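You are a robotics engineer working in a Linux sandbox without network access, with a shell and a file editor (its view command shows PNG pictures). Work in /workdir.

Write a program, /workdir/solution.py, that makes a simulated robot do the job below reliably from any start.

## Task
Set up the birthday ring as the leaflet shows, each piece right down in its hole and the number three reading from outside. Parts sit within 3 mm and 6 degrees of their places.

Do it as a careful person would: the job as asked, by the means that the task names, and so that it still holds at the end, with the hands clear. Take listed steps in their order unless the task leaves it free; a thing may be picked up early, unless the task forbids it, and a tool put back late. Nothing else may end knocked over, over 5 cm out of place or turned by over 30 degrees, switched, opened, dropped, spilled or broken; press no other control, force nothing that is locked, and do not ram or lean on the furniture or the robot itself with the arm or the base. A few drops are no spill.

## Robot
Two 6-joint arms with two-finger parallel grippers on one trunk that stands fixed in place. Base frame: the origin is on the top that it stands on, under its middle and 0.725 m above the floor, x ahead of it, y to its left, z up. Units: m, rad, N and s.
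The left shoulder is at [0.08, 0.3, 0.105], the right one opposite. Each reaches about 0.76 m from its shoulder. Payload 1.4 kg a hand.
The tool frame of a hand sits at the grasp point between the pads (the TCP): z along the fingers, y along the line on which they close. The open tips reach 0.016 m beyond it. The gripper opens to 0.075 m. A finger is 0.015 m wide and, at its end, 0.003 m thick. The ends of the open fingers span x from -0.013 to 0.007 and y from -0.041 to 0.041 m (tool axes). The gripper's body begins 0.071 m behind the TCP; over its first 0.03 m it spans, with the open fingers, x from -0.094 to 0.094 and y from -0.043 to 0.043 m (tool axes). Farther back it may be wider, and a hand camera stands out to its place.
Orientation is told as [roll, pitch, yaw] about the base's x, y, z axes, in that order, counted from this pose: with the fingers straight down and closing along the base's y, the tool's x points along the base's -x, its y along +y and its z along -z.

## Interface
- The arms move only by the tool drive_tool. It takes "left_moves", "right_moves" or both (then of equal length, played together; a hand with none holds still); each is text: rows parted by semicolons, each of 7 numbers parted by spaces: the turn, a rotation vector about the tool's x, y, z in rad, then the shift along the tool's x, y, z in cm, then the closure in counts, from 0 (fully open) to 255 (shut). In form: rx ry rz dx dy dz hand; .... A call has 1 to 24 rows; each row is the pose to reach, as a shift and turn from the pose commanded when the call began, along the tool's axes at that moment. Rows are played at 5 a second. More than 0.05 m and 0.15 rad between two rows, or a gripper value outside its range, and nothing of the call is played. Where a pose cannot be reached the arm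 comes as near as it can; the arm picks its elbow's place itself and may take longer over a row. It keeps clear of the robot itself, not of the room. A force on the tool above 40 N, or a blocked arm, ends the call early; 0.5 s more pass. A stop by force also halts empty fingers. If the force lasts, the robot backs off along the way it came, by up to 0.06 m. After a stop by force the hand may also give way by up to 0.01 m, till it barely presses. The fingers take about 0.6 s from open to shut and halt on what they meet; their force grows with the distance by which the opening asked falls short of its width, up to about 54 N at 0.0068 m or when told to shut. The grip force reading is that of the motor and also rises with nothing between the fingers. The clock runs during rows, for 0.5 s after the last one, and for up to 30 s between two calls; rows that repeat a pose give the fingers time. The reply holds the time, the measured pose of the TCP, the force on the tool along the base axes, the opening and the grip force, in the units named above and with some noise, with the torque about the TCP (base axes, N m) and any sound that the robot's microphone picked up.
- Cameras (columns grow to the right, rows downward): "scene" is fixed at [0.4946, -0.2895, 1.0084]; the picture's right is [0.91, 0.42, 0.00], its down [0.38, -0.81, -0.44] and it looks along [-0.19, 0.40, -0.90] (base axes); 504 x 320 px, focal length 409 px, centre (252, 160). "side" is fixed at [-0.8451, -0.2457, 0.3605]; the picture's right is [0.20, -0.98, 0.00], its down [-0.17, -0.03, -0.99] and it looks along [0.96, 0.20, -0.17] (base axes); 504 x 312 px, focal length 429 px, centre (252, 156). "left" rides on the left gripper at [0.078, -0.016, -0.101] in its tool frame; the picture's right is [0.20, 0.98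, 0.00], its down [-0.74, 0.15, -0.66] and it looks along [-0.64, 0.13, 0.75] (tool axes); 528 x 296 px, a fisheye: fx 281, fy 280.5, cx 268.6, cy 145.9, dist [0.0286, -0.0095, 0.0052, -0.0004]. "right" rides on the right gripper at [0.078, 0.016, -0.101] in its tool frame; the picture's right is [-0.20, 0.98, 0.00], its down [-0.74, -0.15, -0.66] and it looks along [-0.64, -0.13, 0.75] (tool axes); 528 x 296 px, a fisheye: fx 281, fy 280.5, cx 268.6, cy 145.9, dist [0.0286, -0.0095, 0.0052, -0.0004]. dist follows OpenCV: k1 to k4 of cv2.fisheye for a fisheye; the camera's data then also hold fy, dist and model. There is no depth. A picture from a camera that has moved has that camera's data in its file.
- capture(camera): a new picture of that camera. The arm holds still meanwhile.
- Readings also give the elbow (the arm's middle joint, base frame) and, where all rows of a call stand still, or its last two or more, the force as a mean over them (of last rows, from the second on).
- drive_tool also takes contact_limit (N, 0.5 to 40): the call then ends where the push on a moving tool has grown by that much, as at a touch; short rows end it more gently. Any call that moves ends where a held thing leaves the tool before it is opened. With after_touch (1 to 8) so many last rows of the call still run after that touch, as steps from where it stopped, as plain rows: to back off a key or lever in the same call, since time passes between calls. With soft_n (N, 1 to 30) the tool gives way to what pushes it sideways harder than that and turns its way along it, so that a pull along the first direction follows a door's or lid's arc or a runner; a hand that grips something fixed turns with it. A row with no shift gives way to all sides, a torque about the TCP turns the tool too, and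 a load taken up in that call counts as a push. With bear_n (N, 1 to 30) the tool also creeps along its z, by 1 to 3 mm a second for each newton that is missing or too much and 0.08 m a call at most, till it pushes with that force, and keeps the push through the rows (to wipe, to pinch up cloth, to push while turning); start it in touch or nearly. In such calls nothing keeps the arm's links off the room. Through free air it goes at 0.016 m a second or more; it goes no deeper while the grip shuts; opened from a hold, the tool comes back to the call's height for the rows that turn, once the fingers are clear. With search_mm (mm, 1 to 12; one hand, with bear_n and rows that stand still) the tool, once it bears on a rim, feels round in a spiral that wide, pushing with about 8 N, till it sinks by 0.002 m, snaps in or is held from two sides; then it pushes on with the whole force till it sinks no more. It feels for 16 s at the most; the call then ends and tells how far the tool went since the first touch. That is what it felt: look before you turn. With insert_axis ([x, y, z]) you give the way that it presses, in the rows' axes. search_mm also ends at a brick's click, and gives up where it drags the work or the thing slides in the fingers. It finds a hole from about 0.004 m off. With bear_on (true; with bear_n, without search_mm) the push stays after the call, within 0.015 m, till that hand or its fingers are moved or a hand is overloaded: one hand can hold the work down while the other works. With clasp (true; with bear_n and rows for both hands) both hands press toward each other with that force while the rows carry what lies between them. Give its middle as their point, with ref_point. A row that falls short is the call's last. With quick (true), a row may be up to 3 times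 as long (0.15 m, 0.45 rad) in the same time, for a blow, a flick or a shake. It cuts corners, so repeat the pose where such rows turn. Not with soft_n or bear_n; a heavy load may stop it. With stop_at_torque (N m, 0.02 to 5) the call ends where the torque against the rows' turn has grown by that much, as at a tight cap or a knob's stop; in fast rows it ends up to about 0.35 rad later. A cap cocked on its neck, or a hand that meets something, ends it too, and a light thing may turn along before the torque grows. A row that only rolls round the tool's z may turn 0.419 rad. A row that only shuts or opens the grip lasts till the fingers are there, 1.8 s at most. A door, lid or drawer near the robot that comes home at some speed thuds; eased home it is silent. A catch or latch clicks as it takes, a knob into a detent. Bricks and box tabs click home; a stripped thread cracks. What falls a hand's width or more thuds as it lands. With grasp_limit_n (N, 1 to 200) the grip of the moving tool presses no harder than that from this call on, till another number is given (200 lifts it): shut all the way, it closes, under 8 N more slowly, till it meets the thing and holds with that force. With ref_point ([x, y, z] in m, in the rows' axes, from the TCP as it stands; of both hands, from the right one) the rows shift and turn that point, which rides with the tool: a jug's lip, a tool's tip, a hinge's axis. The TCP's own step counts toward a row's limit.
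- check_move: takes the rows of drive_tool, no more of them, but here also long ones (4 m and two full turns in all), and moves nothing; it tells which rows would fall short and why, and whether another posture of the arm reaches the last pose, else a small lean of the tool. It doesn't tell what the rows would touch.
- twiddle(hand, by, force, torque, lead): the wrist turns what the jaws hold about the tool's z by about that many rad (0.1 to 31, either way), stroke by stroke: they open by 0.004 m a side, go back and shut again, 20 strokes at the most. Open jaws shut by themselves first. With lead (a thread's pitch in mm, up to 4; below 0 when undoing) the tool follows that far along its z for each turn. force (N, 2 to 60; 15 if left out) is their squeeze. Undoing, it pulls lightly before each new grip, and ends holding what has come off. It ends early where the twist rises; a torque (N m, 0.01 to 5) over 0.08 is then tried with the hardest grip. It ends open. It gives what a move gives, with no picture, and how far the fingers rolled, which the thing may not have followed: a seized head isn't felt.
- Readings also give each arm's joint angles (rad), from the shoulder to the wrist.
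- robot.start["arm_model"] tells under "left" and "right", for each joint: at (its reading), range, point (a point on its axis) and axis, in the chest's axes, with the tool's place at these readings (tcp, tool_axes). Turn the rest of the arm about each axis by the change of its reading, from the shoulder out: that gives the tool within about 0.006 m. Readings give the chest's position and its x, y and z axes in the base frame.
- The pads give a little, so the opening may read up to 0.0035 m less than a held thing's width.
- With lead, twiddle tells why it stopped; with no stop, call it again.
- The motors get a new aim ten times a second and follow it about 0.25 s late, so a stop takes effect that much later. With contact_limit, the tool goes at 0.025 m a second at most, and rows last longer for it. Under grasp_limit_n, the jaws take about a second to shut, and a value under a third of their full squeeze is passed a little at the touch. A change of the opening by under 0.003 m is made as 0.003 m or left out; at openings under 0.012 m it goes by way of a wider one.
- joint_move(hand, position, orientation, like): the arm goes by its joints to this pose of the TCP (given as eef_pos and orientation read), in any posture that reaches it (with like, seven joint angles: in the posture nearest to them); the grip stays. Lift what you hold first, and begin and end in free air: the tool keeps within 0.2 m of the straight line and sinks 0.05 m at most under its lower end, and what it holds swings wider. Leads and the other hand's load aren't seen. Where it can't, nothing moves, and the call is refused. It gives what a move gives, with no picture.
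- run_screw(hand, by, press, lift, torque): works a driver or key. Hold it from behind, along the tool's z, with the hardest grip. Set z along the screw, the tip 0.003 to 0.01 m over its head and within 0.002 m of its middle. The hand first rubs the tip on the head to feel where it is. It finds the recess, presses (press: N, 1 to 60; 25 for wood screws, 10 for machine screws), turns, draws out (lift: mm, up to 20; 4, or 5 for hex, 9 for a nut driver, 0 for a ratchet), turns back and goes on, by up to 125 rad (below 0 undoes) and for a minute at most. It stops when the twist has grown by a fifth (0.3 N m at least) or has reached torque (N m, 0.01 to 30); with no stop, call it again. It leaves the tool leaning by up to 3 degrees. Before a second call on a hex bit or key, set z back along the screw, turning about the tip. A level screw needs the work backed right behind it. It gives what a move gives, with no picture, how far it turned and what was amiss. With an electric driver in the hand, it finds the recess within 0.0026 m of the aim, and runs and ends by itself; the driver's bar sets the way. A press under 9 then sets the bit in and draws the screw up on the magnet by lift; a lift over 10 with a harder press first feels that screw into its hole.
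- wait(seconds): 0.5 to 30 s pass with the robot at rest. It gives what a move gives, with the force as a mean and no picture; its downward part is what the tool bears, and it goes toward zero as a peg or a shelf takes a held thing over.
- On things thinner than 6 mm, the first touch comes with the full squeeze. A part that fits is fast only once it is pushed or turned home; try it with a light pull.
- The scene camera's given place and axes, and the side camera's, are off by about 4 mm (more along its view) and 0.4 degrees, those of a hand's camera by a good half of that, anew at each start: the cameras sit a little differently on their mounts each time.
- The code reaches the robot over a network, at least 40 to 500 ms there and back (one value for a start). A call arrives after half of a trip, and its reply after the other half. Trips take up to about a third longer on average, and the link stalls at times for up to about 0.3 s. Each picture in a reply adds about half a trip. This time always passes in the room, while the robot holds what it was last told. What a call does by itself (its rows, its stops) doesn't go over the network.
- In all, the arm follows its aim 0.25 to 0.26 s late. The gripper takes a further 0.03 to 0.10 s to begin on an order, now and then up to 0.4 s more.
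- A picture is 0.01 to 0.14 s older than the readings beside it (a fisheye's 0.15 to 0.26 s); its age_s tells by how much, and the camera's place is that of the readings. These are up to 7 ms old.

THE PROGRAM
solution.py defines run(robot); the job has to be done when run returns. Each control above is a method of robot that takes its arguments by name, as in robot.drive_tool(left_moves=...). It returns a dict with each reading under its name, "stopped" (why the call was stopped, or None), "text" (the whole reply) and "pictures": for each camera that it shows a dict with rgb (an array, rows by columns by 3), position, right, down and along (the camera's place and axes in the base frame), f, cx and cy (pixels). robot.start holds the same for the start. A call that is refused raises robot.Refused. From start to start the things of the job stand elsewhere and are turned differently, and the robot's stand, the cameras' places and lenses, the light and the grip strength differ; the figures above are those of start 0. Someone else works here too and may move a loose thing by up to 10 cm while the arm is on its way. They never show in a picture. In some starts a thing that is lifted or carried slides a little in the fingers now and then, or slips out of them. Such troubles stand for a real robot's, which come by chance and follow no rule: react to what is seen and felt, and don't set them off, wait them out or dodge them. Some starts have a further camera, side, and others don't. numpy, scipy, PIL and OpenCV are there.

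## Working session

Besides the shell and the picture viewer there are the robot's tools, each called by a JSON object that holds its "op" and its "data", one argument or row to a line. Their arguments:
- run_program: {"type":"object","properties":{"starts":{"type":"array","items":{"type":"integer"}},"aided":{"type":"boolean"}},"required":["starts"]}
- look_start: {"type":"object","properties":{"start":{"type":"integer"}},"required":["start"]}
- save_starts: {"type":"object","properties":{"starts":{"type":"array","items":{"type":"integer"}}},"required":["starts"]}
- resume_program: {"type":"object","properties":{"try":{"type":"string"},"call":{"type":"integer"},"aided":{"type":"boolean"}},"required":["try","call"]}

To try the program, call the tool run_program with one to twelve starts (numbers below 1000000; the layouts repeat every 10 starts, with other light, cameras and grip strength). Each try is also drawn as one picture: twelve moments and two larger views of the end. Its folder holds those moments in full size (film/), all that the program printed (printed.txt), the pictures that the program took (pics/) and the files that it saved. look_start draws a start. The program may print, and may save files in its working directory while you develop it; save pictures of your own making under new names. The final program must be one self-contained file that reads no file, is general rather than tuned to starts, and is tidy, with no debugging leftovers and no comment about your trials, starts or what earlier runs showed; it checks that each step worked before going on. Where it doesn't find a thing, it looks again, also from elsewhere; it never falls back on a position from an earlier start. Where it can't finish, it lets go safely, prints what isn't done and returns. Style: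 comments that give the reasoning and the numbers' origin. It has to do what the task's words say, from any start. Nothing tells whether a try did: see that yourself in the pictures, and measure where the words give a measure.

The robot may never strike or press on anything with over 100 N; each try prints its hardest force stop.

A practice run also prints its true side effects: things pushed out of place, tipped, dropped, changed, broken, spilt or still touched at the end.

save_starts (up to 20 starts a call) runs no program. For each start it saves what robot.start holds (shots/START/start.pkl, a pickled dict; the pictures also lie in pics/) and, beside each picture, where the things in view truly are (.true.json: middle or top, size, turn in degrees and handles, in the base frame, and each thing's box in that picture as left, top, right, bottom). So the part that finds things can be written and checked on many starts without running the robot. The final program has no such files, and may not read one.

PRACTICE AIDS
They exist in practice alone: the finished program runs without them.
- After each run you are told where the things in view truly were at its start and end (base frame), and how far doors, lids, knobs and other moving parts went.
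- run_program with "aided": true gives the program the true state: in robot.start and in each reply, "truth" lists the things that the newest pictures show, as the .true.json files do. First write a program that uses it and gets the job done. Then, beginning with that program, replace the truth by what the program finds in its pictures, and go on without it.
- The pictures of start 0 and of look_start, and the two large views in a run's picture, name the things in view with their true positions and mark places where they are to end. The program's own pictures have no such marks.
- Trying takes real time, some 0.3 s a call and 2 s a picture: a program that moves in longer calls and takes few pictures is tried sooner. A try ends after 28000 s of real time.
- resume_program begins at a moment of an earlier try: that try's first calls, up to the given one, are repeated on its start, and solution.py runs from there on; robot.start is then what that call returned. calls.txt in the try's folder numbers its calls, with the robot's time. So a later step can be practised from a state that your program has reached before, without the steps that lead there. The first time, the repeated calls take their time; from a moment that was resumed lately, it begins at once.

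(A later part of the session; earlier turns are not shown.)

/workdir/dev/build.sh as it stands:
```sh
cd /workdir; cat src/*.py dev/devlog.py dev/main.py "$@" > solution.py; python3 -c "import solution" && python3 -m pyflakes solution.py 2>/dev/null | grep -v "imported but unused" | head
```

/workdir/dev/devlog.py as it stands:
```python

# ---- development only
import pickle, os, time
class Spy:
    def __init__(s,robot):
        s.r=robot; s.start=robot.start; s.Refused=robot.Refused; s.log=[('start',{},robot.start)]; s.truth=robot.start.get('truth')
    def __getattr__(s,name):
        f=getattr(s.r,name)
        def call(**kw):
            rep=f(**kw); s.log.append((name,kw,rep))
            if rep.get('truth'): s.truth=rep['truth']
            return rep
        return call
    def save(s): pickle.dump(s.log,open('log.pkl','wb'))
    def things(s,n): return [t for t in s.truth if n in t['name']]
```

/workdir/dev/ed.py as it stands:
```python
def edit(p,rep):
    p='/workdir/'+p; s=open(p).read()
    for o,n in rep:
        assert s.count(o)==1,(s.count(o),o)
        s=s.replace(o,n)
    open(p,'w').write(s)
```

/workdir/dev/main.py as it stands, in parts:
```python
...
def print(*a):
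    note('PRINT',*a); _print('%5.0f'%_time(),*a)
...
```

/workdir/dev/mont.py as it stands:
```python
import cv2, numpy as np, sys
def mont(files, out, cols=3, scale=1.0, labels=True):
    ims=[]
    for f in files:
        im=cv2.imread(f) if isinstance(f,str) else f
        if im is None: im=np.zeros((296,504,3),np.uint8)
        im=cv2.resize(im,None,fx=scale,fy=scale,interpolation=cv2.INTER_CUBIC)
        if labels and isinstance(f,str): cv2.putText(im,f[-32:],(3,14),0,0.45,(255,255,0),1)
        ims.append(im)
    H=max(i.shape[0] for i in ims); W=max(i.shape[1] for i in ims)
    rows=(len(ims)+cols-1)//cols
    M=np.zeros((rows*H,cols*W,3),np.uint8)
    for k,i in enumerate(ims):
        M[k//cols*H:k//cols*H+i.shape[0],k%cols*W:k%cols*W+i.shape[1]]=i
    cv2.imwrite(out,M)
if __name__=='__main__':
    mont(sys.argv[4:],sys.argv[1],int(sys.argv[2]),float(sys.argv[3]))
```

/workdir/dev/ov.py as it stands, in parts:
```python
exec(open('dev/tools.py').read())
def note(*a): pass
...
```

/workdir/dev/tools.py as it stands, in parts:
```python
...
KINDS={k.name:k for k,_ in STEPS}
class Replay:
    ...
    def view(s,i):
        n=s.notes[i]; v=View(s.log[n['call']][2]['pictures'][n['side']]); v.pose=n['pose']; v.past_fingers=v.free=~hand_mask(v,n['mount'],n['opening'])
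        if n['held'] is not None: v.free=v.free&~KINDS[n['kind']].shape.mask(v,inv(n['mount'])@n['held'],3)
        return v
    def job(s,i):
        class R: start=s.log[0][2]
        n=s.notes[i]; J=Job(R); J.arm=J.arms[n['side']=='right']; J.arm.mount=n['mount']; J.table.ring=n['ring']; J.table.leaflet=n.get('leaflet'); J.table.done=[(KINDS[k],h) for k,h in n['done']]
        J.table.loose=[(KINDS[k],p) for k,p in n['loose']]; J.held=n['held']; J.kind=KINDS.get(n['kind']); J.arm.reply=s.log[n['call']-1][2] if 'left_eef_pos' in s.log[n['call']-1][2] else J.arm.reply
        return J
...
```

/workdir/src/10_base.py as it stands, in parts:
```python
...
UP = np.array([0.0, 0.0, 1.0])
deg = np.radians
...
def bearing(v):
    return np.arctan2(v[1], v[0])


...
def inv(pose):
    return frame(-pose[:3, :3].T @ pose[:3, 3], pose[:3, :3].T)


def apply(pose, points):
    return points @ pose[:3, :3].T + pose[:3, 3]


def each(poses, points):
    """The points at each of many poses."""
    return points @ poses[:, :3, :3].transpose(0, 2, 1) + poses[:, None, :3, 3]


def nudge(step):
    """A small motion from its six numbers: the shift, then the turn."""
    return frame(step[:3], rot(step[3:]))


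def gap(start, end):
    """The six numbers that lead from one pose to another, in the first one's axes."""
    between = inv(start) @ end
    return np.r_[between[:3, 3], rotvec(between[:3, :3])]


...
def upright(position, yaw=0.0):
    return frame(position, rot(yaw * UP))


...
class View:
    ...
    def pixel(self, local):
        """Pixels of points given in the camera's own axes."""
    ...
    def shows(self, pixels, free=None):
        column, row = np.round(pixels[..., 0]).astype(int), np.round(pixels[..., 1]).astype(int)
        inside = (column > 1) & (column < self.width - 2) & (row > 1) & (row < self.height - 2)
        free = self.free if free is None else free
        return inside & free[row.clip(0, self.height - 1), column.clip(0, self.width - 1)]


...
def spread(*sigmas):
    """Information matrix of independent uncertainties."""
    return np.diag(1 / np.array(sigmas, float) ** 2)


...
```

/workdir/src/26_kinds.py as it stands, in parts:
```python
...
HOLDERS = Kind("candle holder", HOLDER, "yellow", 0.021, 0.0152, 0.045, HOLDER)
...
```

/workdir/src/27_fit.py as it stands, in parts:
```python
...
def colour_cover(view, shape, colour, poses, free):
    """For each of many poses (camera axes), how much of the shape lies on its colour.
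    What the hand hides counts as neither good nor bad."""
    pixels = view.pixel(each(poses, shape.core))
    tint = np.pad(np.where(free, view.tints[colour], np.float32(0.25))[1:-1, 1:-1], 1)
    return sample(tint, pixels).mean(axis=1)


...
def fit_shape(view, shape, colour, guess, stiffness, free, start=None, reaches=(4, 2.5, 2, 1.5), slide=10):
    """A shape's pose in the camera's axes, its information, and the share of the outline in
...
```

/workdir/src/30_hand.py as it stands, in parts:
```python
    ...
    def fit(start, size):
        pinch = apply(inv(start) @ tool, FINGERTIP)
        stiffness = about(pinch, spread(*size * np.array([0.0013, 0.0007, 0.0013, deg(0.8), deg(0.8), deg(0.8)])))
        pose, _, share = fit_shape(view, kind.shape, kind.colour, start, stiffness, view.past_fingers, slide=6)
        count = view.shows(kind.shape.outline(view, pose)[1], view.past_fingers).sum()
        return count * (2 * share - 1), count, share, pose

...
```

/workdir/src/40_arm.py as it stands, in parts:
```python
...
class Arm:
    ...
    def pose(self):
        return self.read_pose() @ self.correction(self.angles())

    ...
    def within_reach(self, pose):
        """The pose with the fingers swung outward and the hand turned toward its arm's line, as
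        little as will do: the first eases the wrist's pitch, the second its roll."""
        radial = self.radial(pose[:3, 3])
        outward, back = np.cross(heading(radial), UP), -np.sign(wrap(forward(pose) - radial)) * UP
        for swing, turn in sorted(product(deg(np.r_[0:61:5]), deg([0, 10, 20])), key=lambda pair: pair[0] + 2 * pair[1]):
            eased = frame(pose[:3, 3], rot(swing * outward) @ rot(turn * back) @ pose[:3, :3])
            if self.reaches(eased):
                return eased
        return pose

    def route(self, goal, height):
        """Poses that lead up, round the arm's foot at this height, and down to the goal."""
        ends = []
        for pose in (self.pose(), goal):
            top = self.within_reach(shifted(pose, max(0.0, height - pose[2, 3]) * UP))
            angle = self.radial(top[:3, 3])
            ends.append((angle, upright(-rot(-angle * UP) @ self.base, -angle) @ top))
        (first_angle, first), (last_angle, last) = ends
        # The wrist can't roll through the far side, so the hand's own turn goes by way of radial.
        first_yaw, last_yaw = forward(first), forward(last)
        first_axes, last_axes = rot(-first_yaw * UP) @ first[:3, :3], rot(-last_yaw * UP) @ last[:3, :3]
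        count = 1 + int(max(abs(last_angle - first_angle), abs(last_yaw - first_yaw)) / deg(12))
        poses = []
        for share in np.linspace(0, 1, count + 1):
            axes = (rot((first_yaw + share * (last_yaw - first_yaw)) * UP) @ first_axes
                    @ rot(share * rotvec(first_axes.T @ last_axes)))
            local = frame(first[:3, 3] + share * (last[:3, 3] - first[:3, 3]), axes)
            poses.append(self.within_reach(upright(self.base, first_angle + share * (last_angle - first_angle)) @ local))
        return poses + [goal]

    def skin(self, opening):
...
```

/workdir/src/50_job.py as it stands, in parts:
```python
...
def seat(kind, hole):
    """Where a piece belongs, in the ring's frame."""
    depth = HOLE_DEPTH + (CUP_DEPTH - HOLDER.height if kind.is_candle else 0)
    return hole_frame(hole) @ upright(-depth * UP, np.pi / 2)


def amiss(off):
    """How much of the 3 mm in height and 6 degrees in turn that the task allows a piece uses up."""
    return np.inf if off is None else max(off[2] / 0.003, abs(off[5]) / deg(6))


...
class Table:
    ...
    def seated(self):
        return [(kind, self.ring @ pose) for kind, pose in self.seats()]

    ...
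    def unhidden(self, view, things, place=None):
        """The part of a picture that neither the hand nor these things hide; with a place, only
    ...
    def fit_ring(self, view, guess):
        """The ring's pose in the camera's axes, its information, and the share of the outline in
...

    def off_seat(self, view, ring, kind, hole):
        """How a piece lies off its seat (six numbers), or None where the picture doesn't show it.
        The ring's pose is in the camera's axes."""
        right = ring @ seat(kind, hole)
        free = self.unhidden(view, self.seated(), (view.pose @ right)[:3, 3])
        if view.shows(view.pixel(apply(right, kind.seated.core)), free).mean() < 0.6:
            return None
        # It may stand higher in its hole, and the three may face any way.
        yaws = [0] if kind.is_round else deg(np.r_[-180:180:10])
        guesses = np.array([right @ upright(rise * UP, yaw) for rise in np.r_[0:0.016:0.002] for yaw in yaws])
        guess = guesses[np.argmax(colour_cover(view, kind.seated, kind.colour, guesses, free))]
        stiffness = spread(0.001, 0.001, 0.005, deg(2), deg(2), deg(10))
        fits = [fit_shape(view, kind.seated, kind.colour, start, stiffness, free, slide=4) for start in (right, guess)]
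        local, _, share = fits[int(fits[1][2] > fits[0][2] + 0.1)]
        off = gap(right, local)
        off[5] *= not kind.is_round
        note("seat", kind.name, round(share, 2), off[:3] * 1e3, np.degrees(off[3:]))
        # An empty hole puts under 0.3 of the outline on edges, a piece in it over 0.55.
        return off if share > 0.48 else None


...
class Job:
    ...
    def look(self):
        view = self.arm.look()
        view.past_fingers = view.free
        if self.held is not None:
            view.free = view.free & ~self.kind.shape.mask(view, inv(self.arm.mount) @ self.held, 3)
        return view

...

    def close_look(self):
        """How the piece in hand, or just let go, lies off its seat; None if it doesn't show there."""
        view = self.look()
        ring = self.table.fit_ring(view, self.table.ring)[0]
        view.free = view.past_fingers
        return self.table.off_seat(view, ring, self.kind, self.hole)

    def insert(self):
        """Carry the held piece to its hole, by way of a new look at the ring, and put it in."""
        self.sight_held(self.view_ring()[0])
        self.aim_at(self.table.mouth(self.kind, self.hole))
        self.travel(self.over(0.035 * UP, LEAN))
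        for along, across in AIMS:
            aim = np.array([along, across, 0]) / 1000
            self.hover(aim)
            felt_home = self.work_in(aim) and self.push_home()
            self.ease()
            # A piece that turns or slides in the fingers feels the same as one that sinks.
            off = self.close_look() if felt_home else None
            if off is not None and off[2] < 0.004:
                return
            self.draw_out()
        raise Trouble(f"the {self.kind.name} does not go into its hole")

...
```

```bash
cd /workdir && python3 - <<'E'
import sys; sys.path.insert(0,'dev')
from ed import edit
edit('src/50_job.py',[
('''    def off_seat(self, view, ring, kind, hole):
        """How a piece lies off its seat (six numbers), or None where the picture doesn't show it.
        The ring's pose is in the camera's axes."""''','''    def off_seat(self, view, ring, kind, hole, least_in_view=0.6):
        """How a piece lies off its seat (six numbers), or None where the picture doesn't show it.
        The ring's pose is in the camera's axes."""'''),
('''free).mean() < 0.6:
            return None
        # It may stand higher in its hole, and the three may face any way.
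        yaws = [0] if kind.is_round else deg(np.r_[-180:180:10])
        guesses = np.array([right @ upright(rise * UP, yaw) for rise in np.r_[0:0.016:0.002] for yaw in yaws])
        guess = guesses[np.argmax(colour_cover(view, kind.seated, kind.colour, guesses, free))]
        stiffness = spread(0.001, 0.001, 0.005, deg(2), deg(2), deg(10))
        fits = [fit_shape(view, kind.seated, kind.colour, start, stiffness, free, slide=4) for start in (right, guess)]
        local, _, share = fits[int(fits[1][2] > fits[0][2] + 0.1)]
''','''free).mean() < least_in_view:
            return None
        # It may stand higher in its hole, and the three may face any way. Edge on, the three looks
        # much like its mirror image, so facing out and facing in get a fit each.
        starts = [right]
        for yaws in [[0]] if kind.is_round else deg([np.r_[-90:90:10], np.r_[90:270:10]]):
            guesses = np.array([right @ upright(rise * UP, yaw) for rise in np.r_[0:0.016:0.002] for yaw in yaws])
            starts.append(guesses[np.argmax(colour_cover(view, kind.seated, kind.colour, guesses, free))])
        stiffness = spread(0.001, 0.001, 0.005, deg(2), deg(2), deg(10))
        fits = [fit_shape(view, kind.seated, kind.colour, start, stiffness, free, slide=4) for start in starts]
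        # The less likely a pose is, the more clearly it has to fit better.
        local, _, share = fits[np.argmax([fit[2] - 0.1 * rank for rank, fit in enumerate(fits)])]
        note("  fits", [round(f[2], 2) for f in fits])
'''),
])
E
cat > /tmp/a.py <<'E'
exec(open('dev/tools.py').read())
import sys,re
OUT=[]
def note(*a): OUT.append(' '.join(str(x) for x in a))
for run in sys.argv[1:]:
    R=Replay(run); L=open(f'runs/{run}/notes.txt').read().split('\n')
    for i,n in enumerate(R.notes):
        if n['tag']!='close_look' or n['held'] is None or 'candle' in n['kind'].split()[-1]: continue
        J=R.job(i); v=R.view(i); k=KINDS[n['kind']]
        ring=J.table.fit_ring(v,J.table.ring)[0]; v.free=v.past_fingers
        foot=(inv(J.table.ring)@v.pose@inv(n['mount'])@n['held'])[:3,3]; hole=int(round(bearing(foot)/(np.pi/3)))%6
        right=ring@seat(k,hole); vis=v.shows(v.pixel(apply(right,k.seated.core)),J.table.unhidden(v,J.table.seated(),(v.pose@right)[:3,3])).mean()
        OUT.clear(); off=J.table.off_seat(v,ring,k,hole,0.1)
        j=[q for q,l in enumerate(L) if f' pic {i} ' in l][0]; res=[l for l in L[j:j+3] if 'result' in l]
        print(run[-7:],i,k.name[-6:],'vis %.2f'%vis,'footz %.1f'%((foot[2]-0.005)*1e3),' '.join(OUT).replace('np.float64','').replace(k.name,'')[:110],res[0].split()[-3:-1] if res else '')
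E
python3 /tmp/a.py 019_start44 019_start54 019_start23 019_start46 019_start47 019_start48 > /tmp/o.txt; grep three /tmp/o.txt | cut -c1-160; grep -v three /tmp/o.txt | awk '{print $5}' | sort | uniq -c
```

```text
start44 34  three vis 0.60 footz -1.6   fits [(0.96), (0.98), (0.82)] seat  0.96 [-0.5  -0.08  0.64] [ 0.33  0.18 24.32] ['True', 'True']
start44 37  three vis 0.60 footz -1.3   fits [(0.96), (0.94), (0.81)] seat  0.96 [-0.55  0.07  0.27] [ 0.17  0.95 21.98] ['True', 'True']
start44 40  three vis 0.62 footz -1.3   fits [(0.92), (0.92), (0.76)] seat  0.92 [-0.9   0.06  0.25] [ 0.42  1.1  20.75] ['True', 'True']
start44 43  three vis 0.55 footz -1.3   fits [(0.96), (0.96), (0.8)] seat  0.96 [-0.56 -0.07 -0.05] [-0.27  0.42 21.73] ['True', 'True']
start44 46  three vis 0.60 footz -1.6   fits [(1.0), (0.98), (0.85)] seat  1.0 [-0.62  0.1   0.54] [ 0.43 -0.36 23.38] ['True', 'True']
start44 49  three vis 0.60 footz -1.9   fits [(1.0), (1.0), (0.87)] seat  1.0 [-0.56 -0.01  0.5 ] [ 0.24 -0.05 23.32] ['True', 'True']
start44 53  three vis 0.60 footz -1.5   fits [(0.96), (0.98), (0.77)] seat  0.96 [-0.65 -0.21  0.01] [ 0.14  0.41 22.18] 
start44 56  three vis 0.57 footz -1.9   fits [(0.96), (0.96), (0.81)] seat  0.96 [-0.27 -0.   -0.06] [ 0.39 -0.46 21.86] 
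start44 59  three vis 0.60 footz -2.7   fits [(0.92), (0.94), (0.74)] seat  0.92 [-0.75 -0.1   0.21] [ 0.4   0.25 21.21] 
start44 62  three vis 0.62 footz -1.7   fits [(0.92), (0.96), (0.73)] seat  0.92 [-0.66 -0.14  0.1 ] [ 0.13  0.04 20.62] 
start54 34  three vis 0.66 footz -2.2   fits [(0.89), (0.91), (0.82)] seat  0.89 [-0.08  0.08 -0.82] [ 0.59  0.15 21.05] ['True', 'True']
start54 37  three vis 0.60 footz -2.4   fits [(0.84), (0.85), (0.72)] seat  0.84 [ 0.06  0.31 -0.89] [-0.16 -0.23 21.21] ['True', 'True']
start54 40  three vis 0.64 footz -2.4   fits [(0.91), (0.91), (0.76)] seat  0.91 [ 0.18  0.3  -0.71] [ 0.72 -0.61 21.93] ['True', 'True']
start54 43  three vis 0.64 footz -2.6   fits [(0.93), (0.93), (0.79)] seat  0.93 [ 0.13  0.05 -0.36] [ 0.87 -0.95 21.56] ['True', 'True']
start54 46  three vis 0.64 footz -2.1   fits [(0.96), (0.96), (0.84)] seat  0.96 [ 0.45  0.34 -0.72] [ 0.88 -1.39 22.79] ['True', 'True']
start54 49  three vis 0.60 footz -2.2   fits [(0.96), (0.96), (0.82)] seat  0.96 [ 0.56  0.33 -0.76] [ 0.39 -1.37 22.87] ['True', 'True']
start54 53  three vis 0.53 footz -3.2   fits [(0.98), (0.98), (0.84)] seat  0.98 [ 0.4   0.04 -0.84] [-0.38 -0.91 23.24] 
start54 56  three vis 0.62 footz -2.6   fits [(0.96), (0.94), (0.82)] seat  0.96 [ 0.48  0.34 -0.78] [ 0.77 -1.19 22.15] 
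start54 68  three vis 0.91 footz 15.7   fits [(0.47), (0.48), (0.62)] seat  0.47 [0.22 0.56 1.09] [1.49 3.14 2.19] ['False', 'False']
start54 71  three vis 0.81 footz -1.0   fits [(0.85), (0.85), (0.95)] seat  0.85 [-0.56 -0.25  1.04] [-0.07  0.53 -0.43] ['True', 'True']
start54 74  three vis 0.79 footz -1.4   fits [(0.78), (0.78), (0.92)] seat  0.78 [-0.71 -0.63  0.2 ] [-0.53  0.79 -0.53] ['True', 'True']
start54 77  three vis 0.79 footz -2.1   fits [(0.74), (0.74), (0.88)] seat  0.74 [-0.56 -0.34 -0.06] [-0.59  0.76  0.21] ['True', 'True']
start54 80  three vis 0.83 footz -1.8   fits [(0.75), (0.75), (0.87)] seat  0.75 [-0.42 -0.41 -0.04] [0.   0.86 0.2 ] ['True', 'True']
start54 83  three vis 0.83 footz -1.2   fits [(0.74), (0.74), (0.91)] seat  0.74 [-0.39 -0.64 -0.03] [0.13 0.77 0.02] ['True', 'True']
start54 91  three vis 0.81 footz -0.5   fits [(0.73), (0.73), (0.83)] seat  0.73 [ 0.55 -0.91 -1.35] [-0.12 -2.26 -4.43] ['True', 'True']
start54 94  three vis 0.81 footz -1.8   fits [(0.64), (0.64), (0.83)] seat  0.64 [-0.02 -1.1  -0.77] [-0.62 -0.58 -1.86] ['True', 'True']
start54 97  three vis 0.81 footz -1.5   fits [(0.65), (0.65), (0.8)] seat  0.65 [ 0.13 -0.64 -0.89] [ 0.04 -0.98 -0.71] ['True', 'True']
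start54 100  three vis 0.81 footz -2.1   fits [(0.78), (0.78), (0.88)] seat  0.78 [-0.11 -0.82  0.21] [-0.68  0.84 -0.02] ['True', 'True']
start54 103  three vis 0.83 footz -0.7   fits [(0.83), (0.83), (0.98)] seat  0.83 [-0.28 -0.75 -0.53] [-0.53 -0.24 -0.12] ['True', 'True']
start54 106  three vis 0.77 footz -1.1   fits [(0.79), (0.79), (0.94)] seat  0.79 [-0.25 -0.63 -0.53] [0.24 0.17 1.99] ['True', 'True']
start54 110  three vis 0.81 footz 1.7   fits [(0.61), (0.74), (0.84)] seat  0.84 [-0.32 -0.3   5.45] [  -3.17    1.06 -173.01] 
start23 35  three vis 0.64 footz -1.2   fits [(0.84), (0.84), (0.66)] seat  0.84 [-0.05 -0.07  0.04] [ 0.67 -0.49  1.04] ['True', 'True']
start23 38  three vis 0.66 footz -1.1   fits [(0.84), (0.84), (0.64)] seat  0.84 [ 0.13 -0.04 -0.13] [ 0.61 -0.76  0.69] ['True', 'True']
start23 41  three vis 0.66 footz -1.4   fits [(0.84), (0.84), (0.68)] seat  0.84 [ 0.04 -0.09 -0.02] [ 0.58 -0.81  0.22] ['True', 'True']
start23 44  three vis 0.64 footz -1.6   fits [(0.88), (0.88), (0.65)] seat  0.88 [-0.23 -0.02 -0.37] [ 0.44 -0.18  0.76] ['True', 'True']
start23 47  three vis 0.66 footz -1.3   fits [(0.87), (0.87), (0.66)] seat  0.87 [-0.66 -0.04 -0.02] [ 0.43 -0.25  1.68] ['True', 'True']
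start23 50  three vis 0.70 footz -1.4   fits [(0.85), (0.85), (0.73)] seat  0.85 [-0.55 -0.06  0.16] [ 0.   -0.33  1.6 ] ['True', 'True']
start23 54  three vis 0.64 footz -1.7   fits [(0.84), (0.84), (0.67)] seat  0.84 [ 0.02 -0.1  -0.08] [ 0.39 -0.75  0.23] 
start46 35  three vis 0.64 footz -1.9   fits [(0.87), (0.87), (0.85)] seat  0.87 [-0.62 -0.15  0.  ] [0.35 0.55 2.23] ['True', 'True']
start46 38  three vis 0.64 footz -1.8   fits [(0.85), (0.85), (0.84)] seat  0.85 [-0.62 -0.18  0.04] [0.16 0.67 1.22] ['True', 'True']
start46 41  three vis 0.70 footz -1.3   fits [(0.8), (0.8), (0.78)] seat  0.8 [-0.73 -0.13  0.18] [-0.08  0.06  0.87] ['True', 'True']
start46 44  three vis 0.64 footz -1.5   fits [(0.91), (0.91), (0.83)] seat  0.91 [-0.64 -0.15  0.43] [0.34 0.2  1.91] ['True', 'True']
start46 47  three vis 0.72 footz 11.8   fits [(0.6), (0.53), (0.65)] seat  0.6 [0.38 0.42 2.69] [-1.74 -1.32  6.34] ['False', 'False']
start46 50  three vis 0.66 footz -1.2   fits [(0.88), (0.88), (0.64)] seat  0.88 [-0.52 -0.18 -0.01] [-0.2   0.88  0.86] ['True', 'True']
start46 54  three vis 0.66 footz -1.2   fits [(0.89), (0.89), (0.84)] seat  0.89 [-0.68 -0.11  0.28] [ 0.15 -0.16  1.15] 
start47 36  three vis 0.66 footz -1.0   fits [(0.94), (0.94), (0.74)] seat  0.94 [-0.33 -0.03 -1.04] [-0.09  1.02  0.04] ['True', 'True']
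start47 39  three vis 0.64 footz -1.2   fits [(0.85), (0.85), (0.82)] seat  0.85 [-0.54 -0.06 -0.37] [ 0.17  0.38 -0.21] ['True', 'True']
start47 42  three vis 0.68 footz 12.1   fits [(0.6), (0.57), (0.78)] seat  0.6 [0.16 0.49 9.96] [-0.24 -0.8   1.01] ['False', 'False']
start47 45  three vis 0.66 footz 11.9   fits [(0.55), (0.57), (0.78)] seat  0.78 [-0.62  0.51 11.21] [  -3.76    0.7  -174.64] ['False', 'False']
start47 48  three vis 0.64 footz -0.8   fits [(0.96), (0.96), (0.83)] seat  0.96 [-0.3  -0.   -0.62] [0.27 0.81 1.44] ['True', 'True']
start47 51  three vis 0.62 footz -1.2   fits [(0.92), (0.92), (0.86)] seat  0.92 [-0.52 -0.1   0.23] [ 0.27  0.21 -0.22] ['True', 'True']
start47 55  three vis 0.66 footz -0.8   fits [(0.89), (0.89), (0.76)] seat  0.89 [-0.49  0.    0.18] [ 0.19 -0.32  1.78] 
start48 34  three vis 0.70 footz -1.0   fits [(0.89), (0.89), (0.74)] seat  0.89 [-0.17 -0.14 -0.5 ] [0.13 0.26 0.96] ['True', 'True']
start48 37  three vis 0.74 footz -1.4   fits [(0.91), (0.91), (0.76)] seat  0.91 [ 0.01  0.14 -0.31] [-0.11  0.06  2.31] ['True', 'True']
start48 40  three vis 0.68 footz -1.6   fits [(0.87), (0.87), (0.66)] seat  0.87 [-0.18 -0.1  -0.51] [0.32 0.35 0.58] ['True', 'True']
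start48 43  three vis 0.77 footz 11.7   fits [(0.52), (0.93), (0.76)] seat  0.93 [-1.07  0.38 11.03] [0.29 2.72 2.8 ] ['False', 'False']
start48 46  three vis 0.72 footz -2.0   fits [(0.89), (0.89), (0.68)] seat  0.89 [-0.03 -0.08 -0.47] [ 0.22  0.05 -0.08] ['True', 'True']
start48 49  three vis 0.77 footz 11.8   fits [(0.57), (0.89), (0.76)] seat  0.89 [-1.26  0.17 11.25] [0.1  2.82 2.82] ['False', 'False']
start48 53  three vis 0.72 footz -1.6   fits [(0.85), (0.85), (0.7)] seat  0.85 [-0.1   0.12 -0.47] [ 0.52 -0.18  1.52] 
      3 0.79
      6 0.81
     11 0.83
      5 0.85
      5 0.89
```

```bash
cd /workdir && python3 - <<'E'
import sys; sys.path.insert(0,'dev')
from ed import edit
edit('src/50_job.py',[
('''        for yaws in [[0]] if kind.is_round else deg([np.r_[-90:90:10], np.r_[90:270:10]]):
            guesses = np.array([right @ upright(rise * UP, yaw) for rise in np.r_[0:0.016:0.002] for yaw in yaws])
''','''        facings = [[0]] if kind.is_round else deg([np.r_[-90:90:10], np.r_[90:270:10]])
        for yaws, rise in product(facings, (0, 0.004, 0.008, 0.012)):
            guesses = np.array([right @ upright(rise * UP, yaw) for yaw in yaws])
'''),
('''        # The less likely a pose is, the more clearly it has to fit better.
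        local, _, share = fits[np.argmax([fit[2] - 0.1 * rank for rank, fit in enumerate(fits)])]
''','''        # Shares scatter by some hundredths, so another pose than the right one has to fit clearly better.
        other = max(fits[1:], key=lambda fit: fit[2])
        local, _, share = other if other[2] > fits[0][2] + 0.09 else fits[0]
'''),
])
E
cat > /tmp/a.py <<'E'
exec(open('dev/tools.py').read())
import sys,re
OUT=[]
def note(*a): OUT.append(' '.join(str(x) for x in a))
np.set_printoptions(precision=1)
for run in sys.argv[1:]:
    R=Replay(run); L=open(f'runs/{run}/notes.txt').read().split('\n')
    for i,n in enumerate(R.notes):
        if n['tag']!='close_look' or n['held'] is None or 'candle' in n['kind'].split()[-1]: continue
        J=R.job(i); v=R.view(i); k=KINDS[n['kind']]
        ring=J.table.fit_ring(v,J.table.ring)[0]; v.free=v.past_fingers
        foot=(inv(J.table.ring)@v.pose@inv(n['mount'])@n['held'])[:3,3]; hole=int(round(bearing(foot)/(np.pi/3)))%6
        OUT.clear(); off=J.table.off_seat(v,ring,k,hole,0.1)
        j=[q for q,l in enumerate(L) if f' pic {i} ' in l][0]; res=[l for l in L[j:j+3] if 'result' in l]
        print(run[-2:],i,k.name[-6:],'footz %.1f'%((foot[2]-0.005)*1e3),re.sub(r'np.float64|[(),]|0(?=\.)|fits|seat','',' '.join(OUT).replace(k.name,''))[:130])
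E
time python3 /tmp/a.py 019_start44 019_start54 019_start23 019_start46 019_start47 019_start48 > /tmp/o.txt; awk '$5>2 || ($1==54 && $2>60)' /tmp/o.txt; echo; awk '$5<=2 && !($1==54 && $2>60)' /tmp/o.txt | sed 's/.*\] *\([.0-9]*\) \[/\1 /; s/[][]/ /g' | awk '{print ($4>1.5||$4<-1.5||$7>30||$7<-8)?"ODD "$0:"ok"}' | sort | uniq -c
```

```text
54 68  three footz 15.7    [.47 .47 .37 .53 .53 .52 .41 .46 .66]   .66 [ .3  .5 13.1] [  -1.1   -.6 -169.8]
54 71  three footz -1.0    [.85 .85 .84 .28 .0 .95 .97 .25 .0]   .97 [-.2 -.4  1.3] [  -1.    -1.  -175.8]
54 74  three footz -1.4    [.78 .78 .73 .33 .0 .92 .92 .36 .0]   .92 [-.5 -.8  .3] [  -1.    -1.6 -176.9]
54 77  three footz -2.1    [.74 .74 .75 .35 .27 .88 .88 .33 .0]   .88 [-.2 -.5  .3] [  -1.3   -1.9 -175.1]
54 80  three footz -1.8    [.75 .75 .63 .32 .0 .87 .88 .3 .2]   .88 [-.1 -.6  .2] [  -1.3   -.8 -175.8]
54 83  three footz -1.2    [.74 .74 .68 .27 .0 .91 .9 .32 .0]   .91 [-.2 -.6  .2] [  -1.    -.4 -176.8]
54 91  three footz -0.5    [.73 .73 .53 .37 .0 .83 .52 .52 .2]   .83 [ .3 -1.  -1.3] [   2.8   -1.1 -178. ]
54 94  three footz -1.8    [.64 .64 .29 .31 .0 .83 .71 .35 .0]   .83 [ .3 -1.  -.5] [   .5   -1.4 -178.2]
54 97  three footz -1.5    [.65 .65 .48 .27 .0 .8 .42 .32 .0]   .8 [ .2 -.8 -.6] [   .6   -.9 -175.1]
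54 100  three footz -2.1    [.78 .78 .33 .27 .0 .88 .9 .32 .0]   .9 [-.1 -.8  .2] [  -1.4   -1.7 -176.7]
54 103  three footz -0.7    [.83 .83 .48 .0 .0 .98 .97 .36 .0]   .98 [ .  -.8 -. ] [  -.5   -1.5 -176.9]
54 106  three footz -1.1    [.79 .79 .79 .34 .0 .94 .92 .42 .0]   .94 [-.1 -.8 -. ] [  -1.3   -.4 -174.4]
54 110  three footz 1.7    [.61 .61 .74 .72 .24 .85 .84 .83 .56]   .85 [-.4 -.3  5.2] [  -2.3    1.  -173.1]
46 47  three footz 11.8    [.6 .53 .35 .57 .87 .48 .35 .93 .9]   .93 [-.2  .4 1.4] [  -3.5    1.5 -17.1]
47 42  three footz 12.1    [.6 .57 .62 .65 .95 .28 .54 .47 .78]   .95 [-1.1  .5 1.8] [.2 2.8 2. ]
47 45  three footz 11.9    [.55 .57 .69 .62 .89 .31 .49 .48 .88]   .89 [-1.3  .3 12.1] [-.   1.6  .1]
48 43  three footz 11.7    [.52 .52 .43 .93 .94 .38 .38 .33 .7]   .94 [-1.1  .3 11.1] [.3 2.7 3. ]
48 49  three footz 11.8    [.57 .57 .52 .91 .89 .35 .43 .35 .76]   .91 [-1.2  .2 1.9] [.2 3.4 3.8]

      1 ODD   .  -.3  1.6 
      1 ODD   .1  .  2.6 
      1 ODD   .1  .4 22.2 
      1 ODD   .1 -.2  .  
      1 ODD   .1 -.2  1.2 
      1 ODD   .1 -.3  .  
      1 ODD   .1 -1.4  .  
      1 ODD   .2  .  -.1 
      1 ODD   .2  .4 -.2 
      1 ODD   .2  1.  22.  
      1 ODD   .2 -.  23.3 
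      1 ODD   .2 -.3  1.8 
      1 ODD   .2 -.5  .  
      1 ODD   .2 -.6  .  
      1 ODD   .2 -1.   .  
      1 ODD   .2 -1.2  .  
      1 ODD   .3  .2 -.2 
      1 ODD   .3  .2 24.3 
      1 ODD   .4  .2 21.2 
      1 ODD   .4  1.1 2.7 
      1 ODD   .4 -.2  .8 
      1 ODD   .4 -.2  1.7 
      1 ODD   .4 -.4 23.4 
      1 ODD   .4 -.5 21.9 
      1 ODD   .4 -.8  .2 
      1 ODD   .4 -1.4 22.9 
      1 ODD   .5 -.2  1.5 
      1 ODD   .6  .2 21.1 
      1 ODD   .6 -.8  .2 
      1 ODD   .6 -.8  .7 
      1 ODD   .7  3.1 -.  
      1 ODD   .7 -.5  1.  
      1 ODD   .7 -.6 21.9 
      1 ODD   .8  .  -.  
      1 ODD   .8 -1.2 22.1 
      1 ODD   .9  .7 -.  
      1 ODD   .9  2.5 -.  
      1 ODD   .9 -1.  21.6 
      1 ODD   .9 -1.4 22.8 
      1 ODD   1.2  2.2 -.  
      1 ODD   1.5  .3 -.  
      1 ODD  -.  -.6 -.  
      1 ODD  -.1  .1  .9 
      1 ODD  -.1  .1  2.3 
      1 ODD  -.1  1.   .  
      1 ODD  -.2  .9  .9 
      1 ODD  -.2 -.  -.  
      1 ODD  -.2 -.2 21.2 
      1 ODD  -.2 -.4  .  
      1 ODD  -.3  .4 21.7 
      1 ODD  -.3  .6 -.  
      1 ODD  -.4  .  -.  
      1 ODD  -.4 -.6 -.  
      1 ODD  -.4 -.9 23.2 
      1 ODD  -.5  .  -.  
      1 ODD  -.5 -.5  .  
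      1 ODD  -.6 -.2 -.  
      1 ODD  -.6 -.9  .  
      1 ODD  -.7  .3  .  
      1 ODD  -.7  .5  .  
      1 ODD  -.7 -.7  .  
      1 ODD  -.8 -.2  .  
      1 ODD  -.9  1.  -.  
      1 ODD  -.9 -.1  .  
      1 ODD  -1.1 -.   .  
      1 ODD  .1 .3 1.  
      1 ODD  .2 .7 1.2 
      1 ODD  .3 .2 1.9 
      1 ODD  .3 .3 .6 
      1 ODD  .3 .8 1.4 
      1 ODD  .4 .6 2.2 
real	0m19.865s
user	0m20.014s
sys	0m0.136s
```

```bash
cd /workdir && cat > /tmp/b.py <<'E'
exec(open('dev/tools.py').read())
import sys,re
OUT=[]
def note(*a): OUT.append(a)
np.set_printoptions(precision=1)
for run in sys.argv[1:]:
    R=Replay(run); L=open(f'runs/{run}/notes.txt').read().split('\n'); odd=[]; cnt=0
    for i,n in enumerate(R.notes):
        j=[q for q,l in enumerate(L) if f' pic {i} ' in l]
        if not j or n['held'] is not None or not any(' seat ' in l for l in L[j[0]+1:j[0]+3]): continue
        J=R.job(i); v=R.view(i)
        ring=J.table.fit_ring(v,J.table.ring)[0]
        steps=J.table.done[-1:] if n['tag']=='close_look' or i<len(R.notes)-3 else J.table.done
        for k,h in steps:
            if k is HOLDERS and any(q.is_candle and g==h for q,g in J.table.done): continue
            OUT.clear(); off=J.table.off_seat(v,ring,k,h); cnt+=1
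            if OUT and amiss(off)>0.5: odd.append(f"{i} {n['tag']} {k.name} {np.round(OUT[0][1],2).tolist()} {OUT[1][2:]}")
    print(run,cnt); [print('   ',re.sub('np.float64|array','',o)) for o in odd]
E
python3 /tmp/b.py 019_start54 018_start4{0,1,2,3,4,6,7} 018_start56 015_start24 2>&1 | cut -c1-200
```

```text
019_start54 3
    57 close_look number three [0.4, 0.99, 0.99, 0.99, 1.0, 0.74, 0.75, 0.32, 0.36] ((1.0), ([-0.7, -0.3,  0.5]), ([ 0.1,  0.2, 25.6]))
    58 view_ring number three [0.61, 0.94, 0.95, 0.95, 0.96, 0.74, 0.73, 0.74, 0.41] ((0.96), ([-0.2,  0.3, -1.1]), ([ 0.3, -0.2, 25.6]))
018_start40 20
018_start41 26
018_start42 26
018_start43 26
018_start44 28
    56 place number three [0.71, 1.0, 0.99, 0.45, 0.39, 0.72, 0.73, 0.41, 0.41] ((1.0), ([-0.8, -0.2,  0.6]), ([-0.1,  1. , 25.5]))
    57 view_ring number three [0.57, 0.95, 0.95, 0.95, 0.95, 0.78, 0.78, 0.53, 0.49] ((0.95), ([-0.2, -0.1, -0.4]), ([-0. ,  0.6, 25.1]))
018_start46 27
    75 place yellow candle [0.97, 0.97, 0.96, 0.72, 0.64] ((0.97), ([-0.2,  0.2,  2.1]), ([ 0.2, -0. ,  0. ]))
018_start47 26
    74 place yellow candle [0.98, 0.98, 0.98, 0.72, 0.73] ((0.98), ([-0.8,  0.1,  1.5]), ([-0.8, -1.1,  0. ]))
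018_start56 26
    83 view_ring number three [0.91, 0.91, 0.92, 0.93, 0.94, 0.41, 0.59, 0.53, 0.37] ((0.91), ([ 0.4, -0.3,  1.7]), ([-0.3,  0.2, -2.1]))
015_start24 28
    59 place number three [0.54, 1.0, 1.0, 0.42, 0.44, 0.79, 0.79, 0.54, 0.35] ((1.0), ([-0.3, -0.2,  0.1]), ([-0.1,  1. , 25. ]))
    60 view_ring number three [0.57, 0.96, 0.96, 0.96, 0.96, 0.79, 0.77, 0.48, 0.36] ((0.96), ([-0. ,  0.3, -1.5]), ([-0. ,  0.6, 25. ]))
```

```bash
cd /workdir && python3 - <<'E'
import sys; sys.path.insert(0,'dev')
from ed import edit
edit('src/50_job.py',[
('''        note("  fits", [round(f[2], 2) for f in fits])
''',''),
('''    def close_look(self):
        """How the piece in hand, or just let go, lies off its seat; None if it doesn't show there."""
        view = self.look()
        ring = self.table.fit_ring(view, self.table.ring)[0]
        view.free = view.past_fingers
        return self.table.off_seat(view, ring, self.kind, self.hole)
''','''    def close_look(self, **options):
        """How the piece in hand, or just let go, lies off its seat; None if it doesn't show there."""
        view = self.look()
        ring = self.table.fit_ring(view, self.table.ring)[0]
        view.free = view.past_fingers
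        return self.table.off_seat(view, ring, self.kind, self.hole, **options)

    def shows_down(self):
        """A piece that turns or slides in the fingers feels the same as one that sinks, so a picture
        has to agree. The fingers hide most of a candle, but no turn passes for the 23 mm that it sinks."""
        if self.kind.is_candle:
            return True
        off = self.close_look(least_in_view=0.2)
        return off is not None and off[2] < 0.004
'''),
('''            # A piece that turns or slides in the fingers feels the same as one that sinks.
            off = self.close_look() if felt_home else None
            if off is not None and off[2] < 0.004:
                return
''','''            if felt_home and self.shows_down():
                return
'''),
])
edit('src/40_arm.py',[
('''        for swing, turn in sorted(product(deg(np.r_[0:61:5]), deg([0, 10, 20])), key=lambda pair: pair[0] + 2 * pair[1]):
''','''        easings = product(deg(np.r_[0:61:5]), deg([0, 10, 20, 35, 50]))
        for swing, turn in sorted(easings, key=lambda easing: easing[0] + 2 * easing[1]):
'''),
('''        return poses + [goal]
''','''        return poses + [self.within_reach(goal @ nudge(gap(goal, poses[-1]) / 2)), goal]
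'''),
])
E
sh dev/build.sh; grep -n "off = self.close_look" src/50_job.py
```

```text
526:        off = self.close_look(least_in_view=0.2)
```

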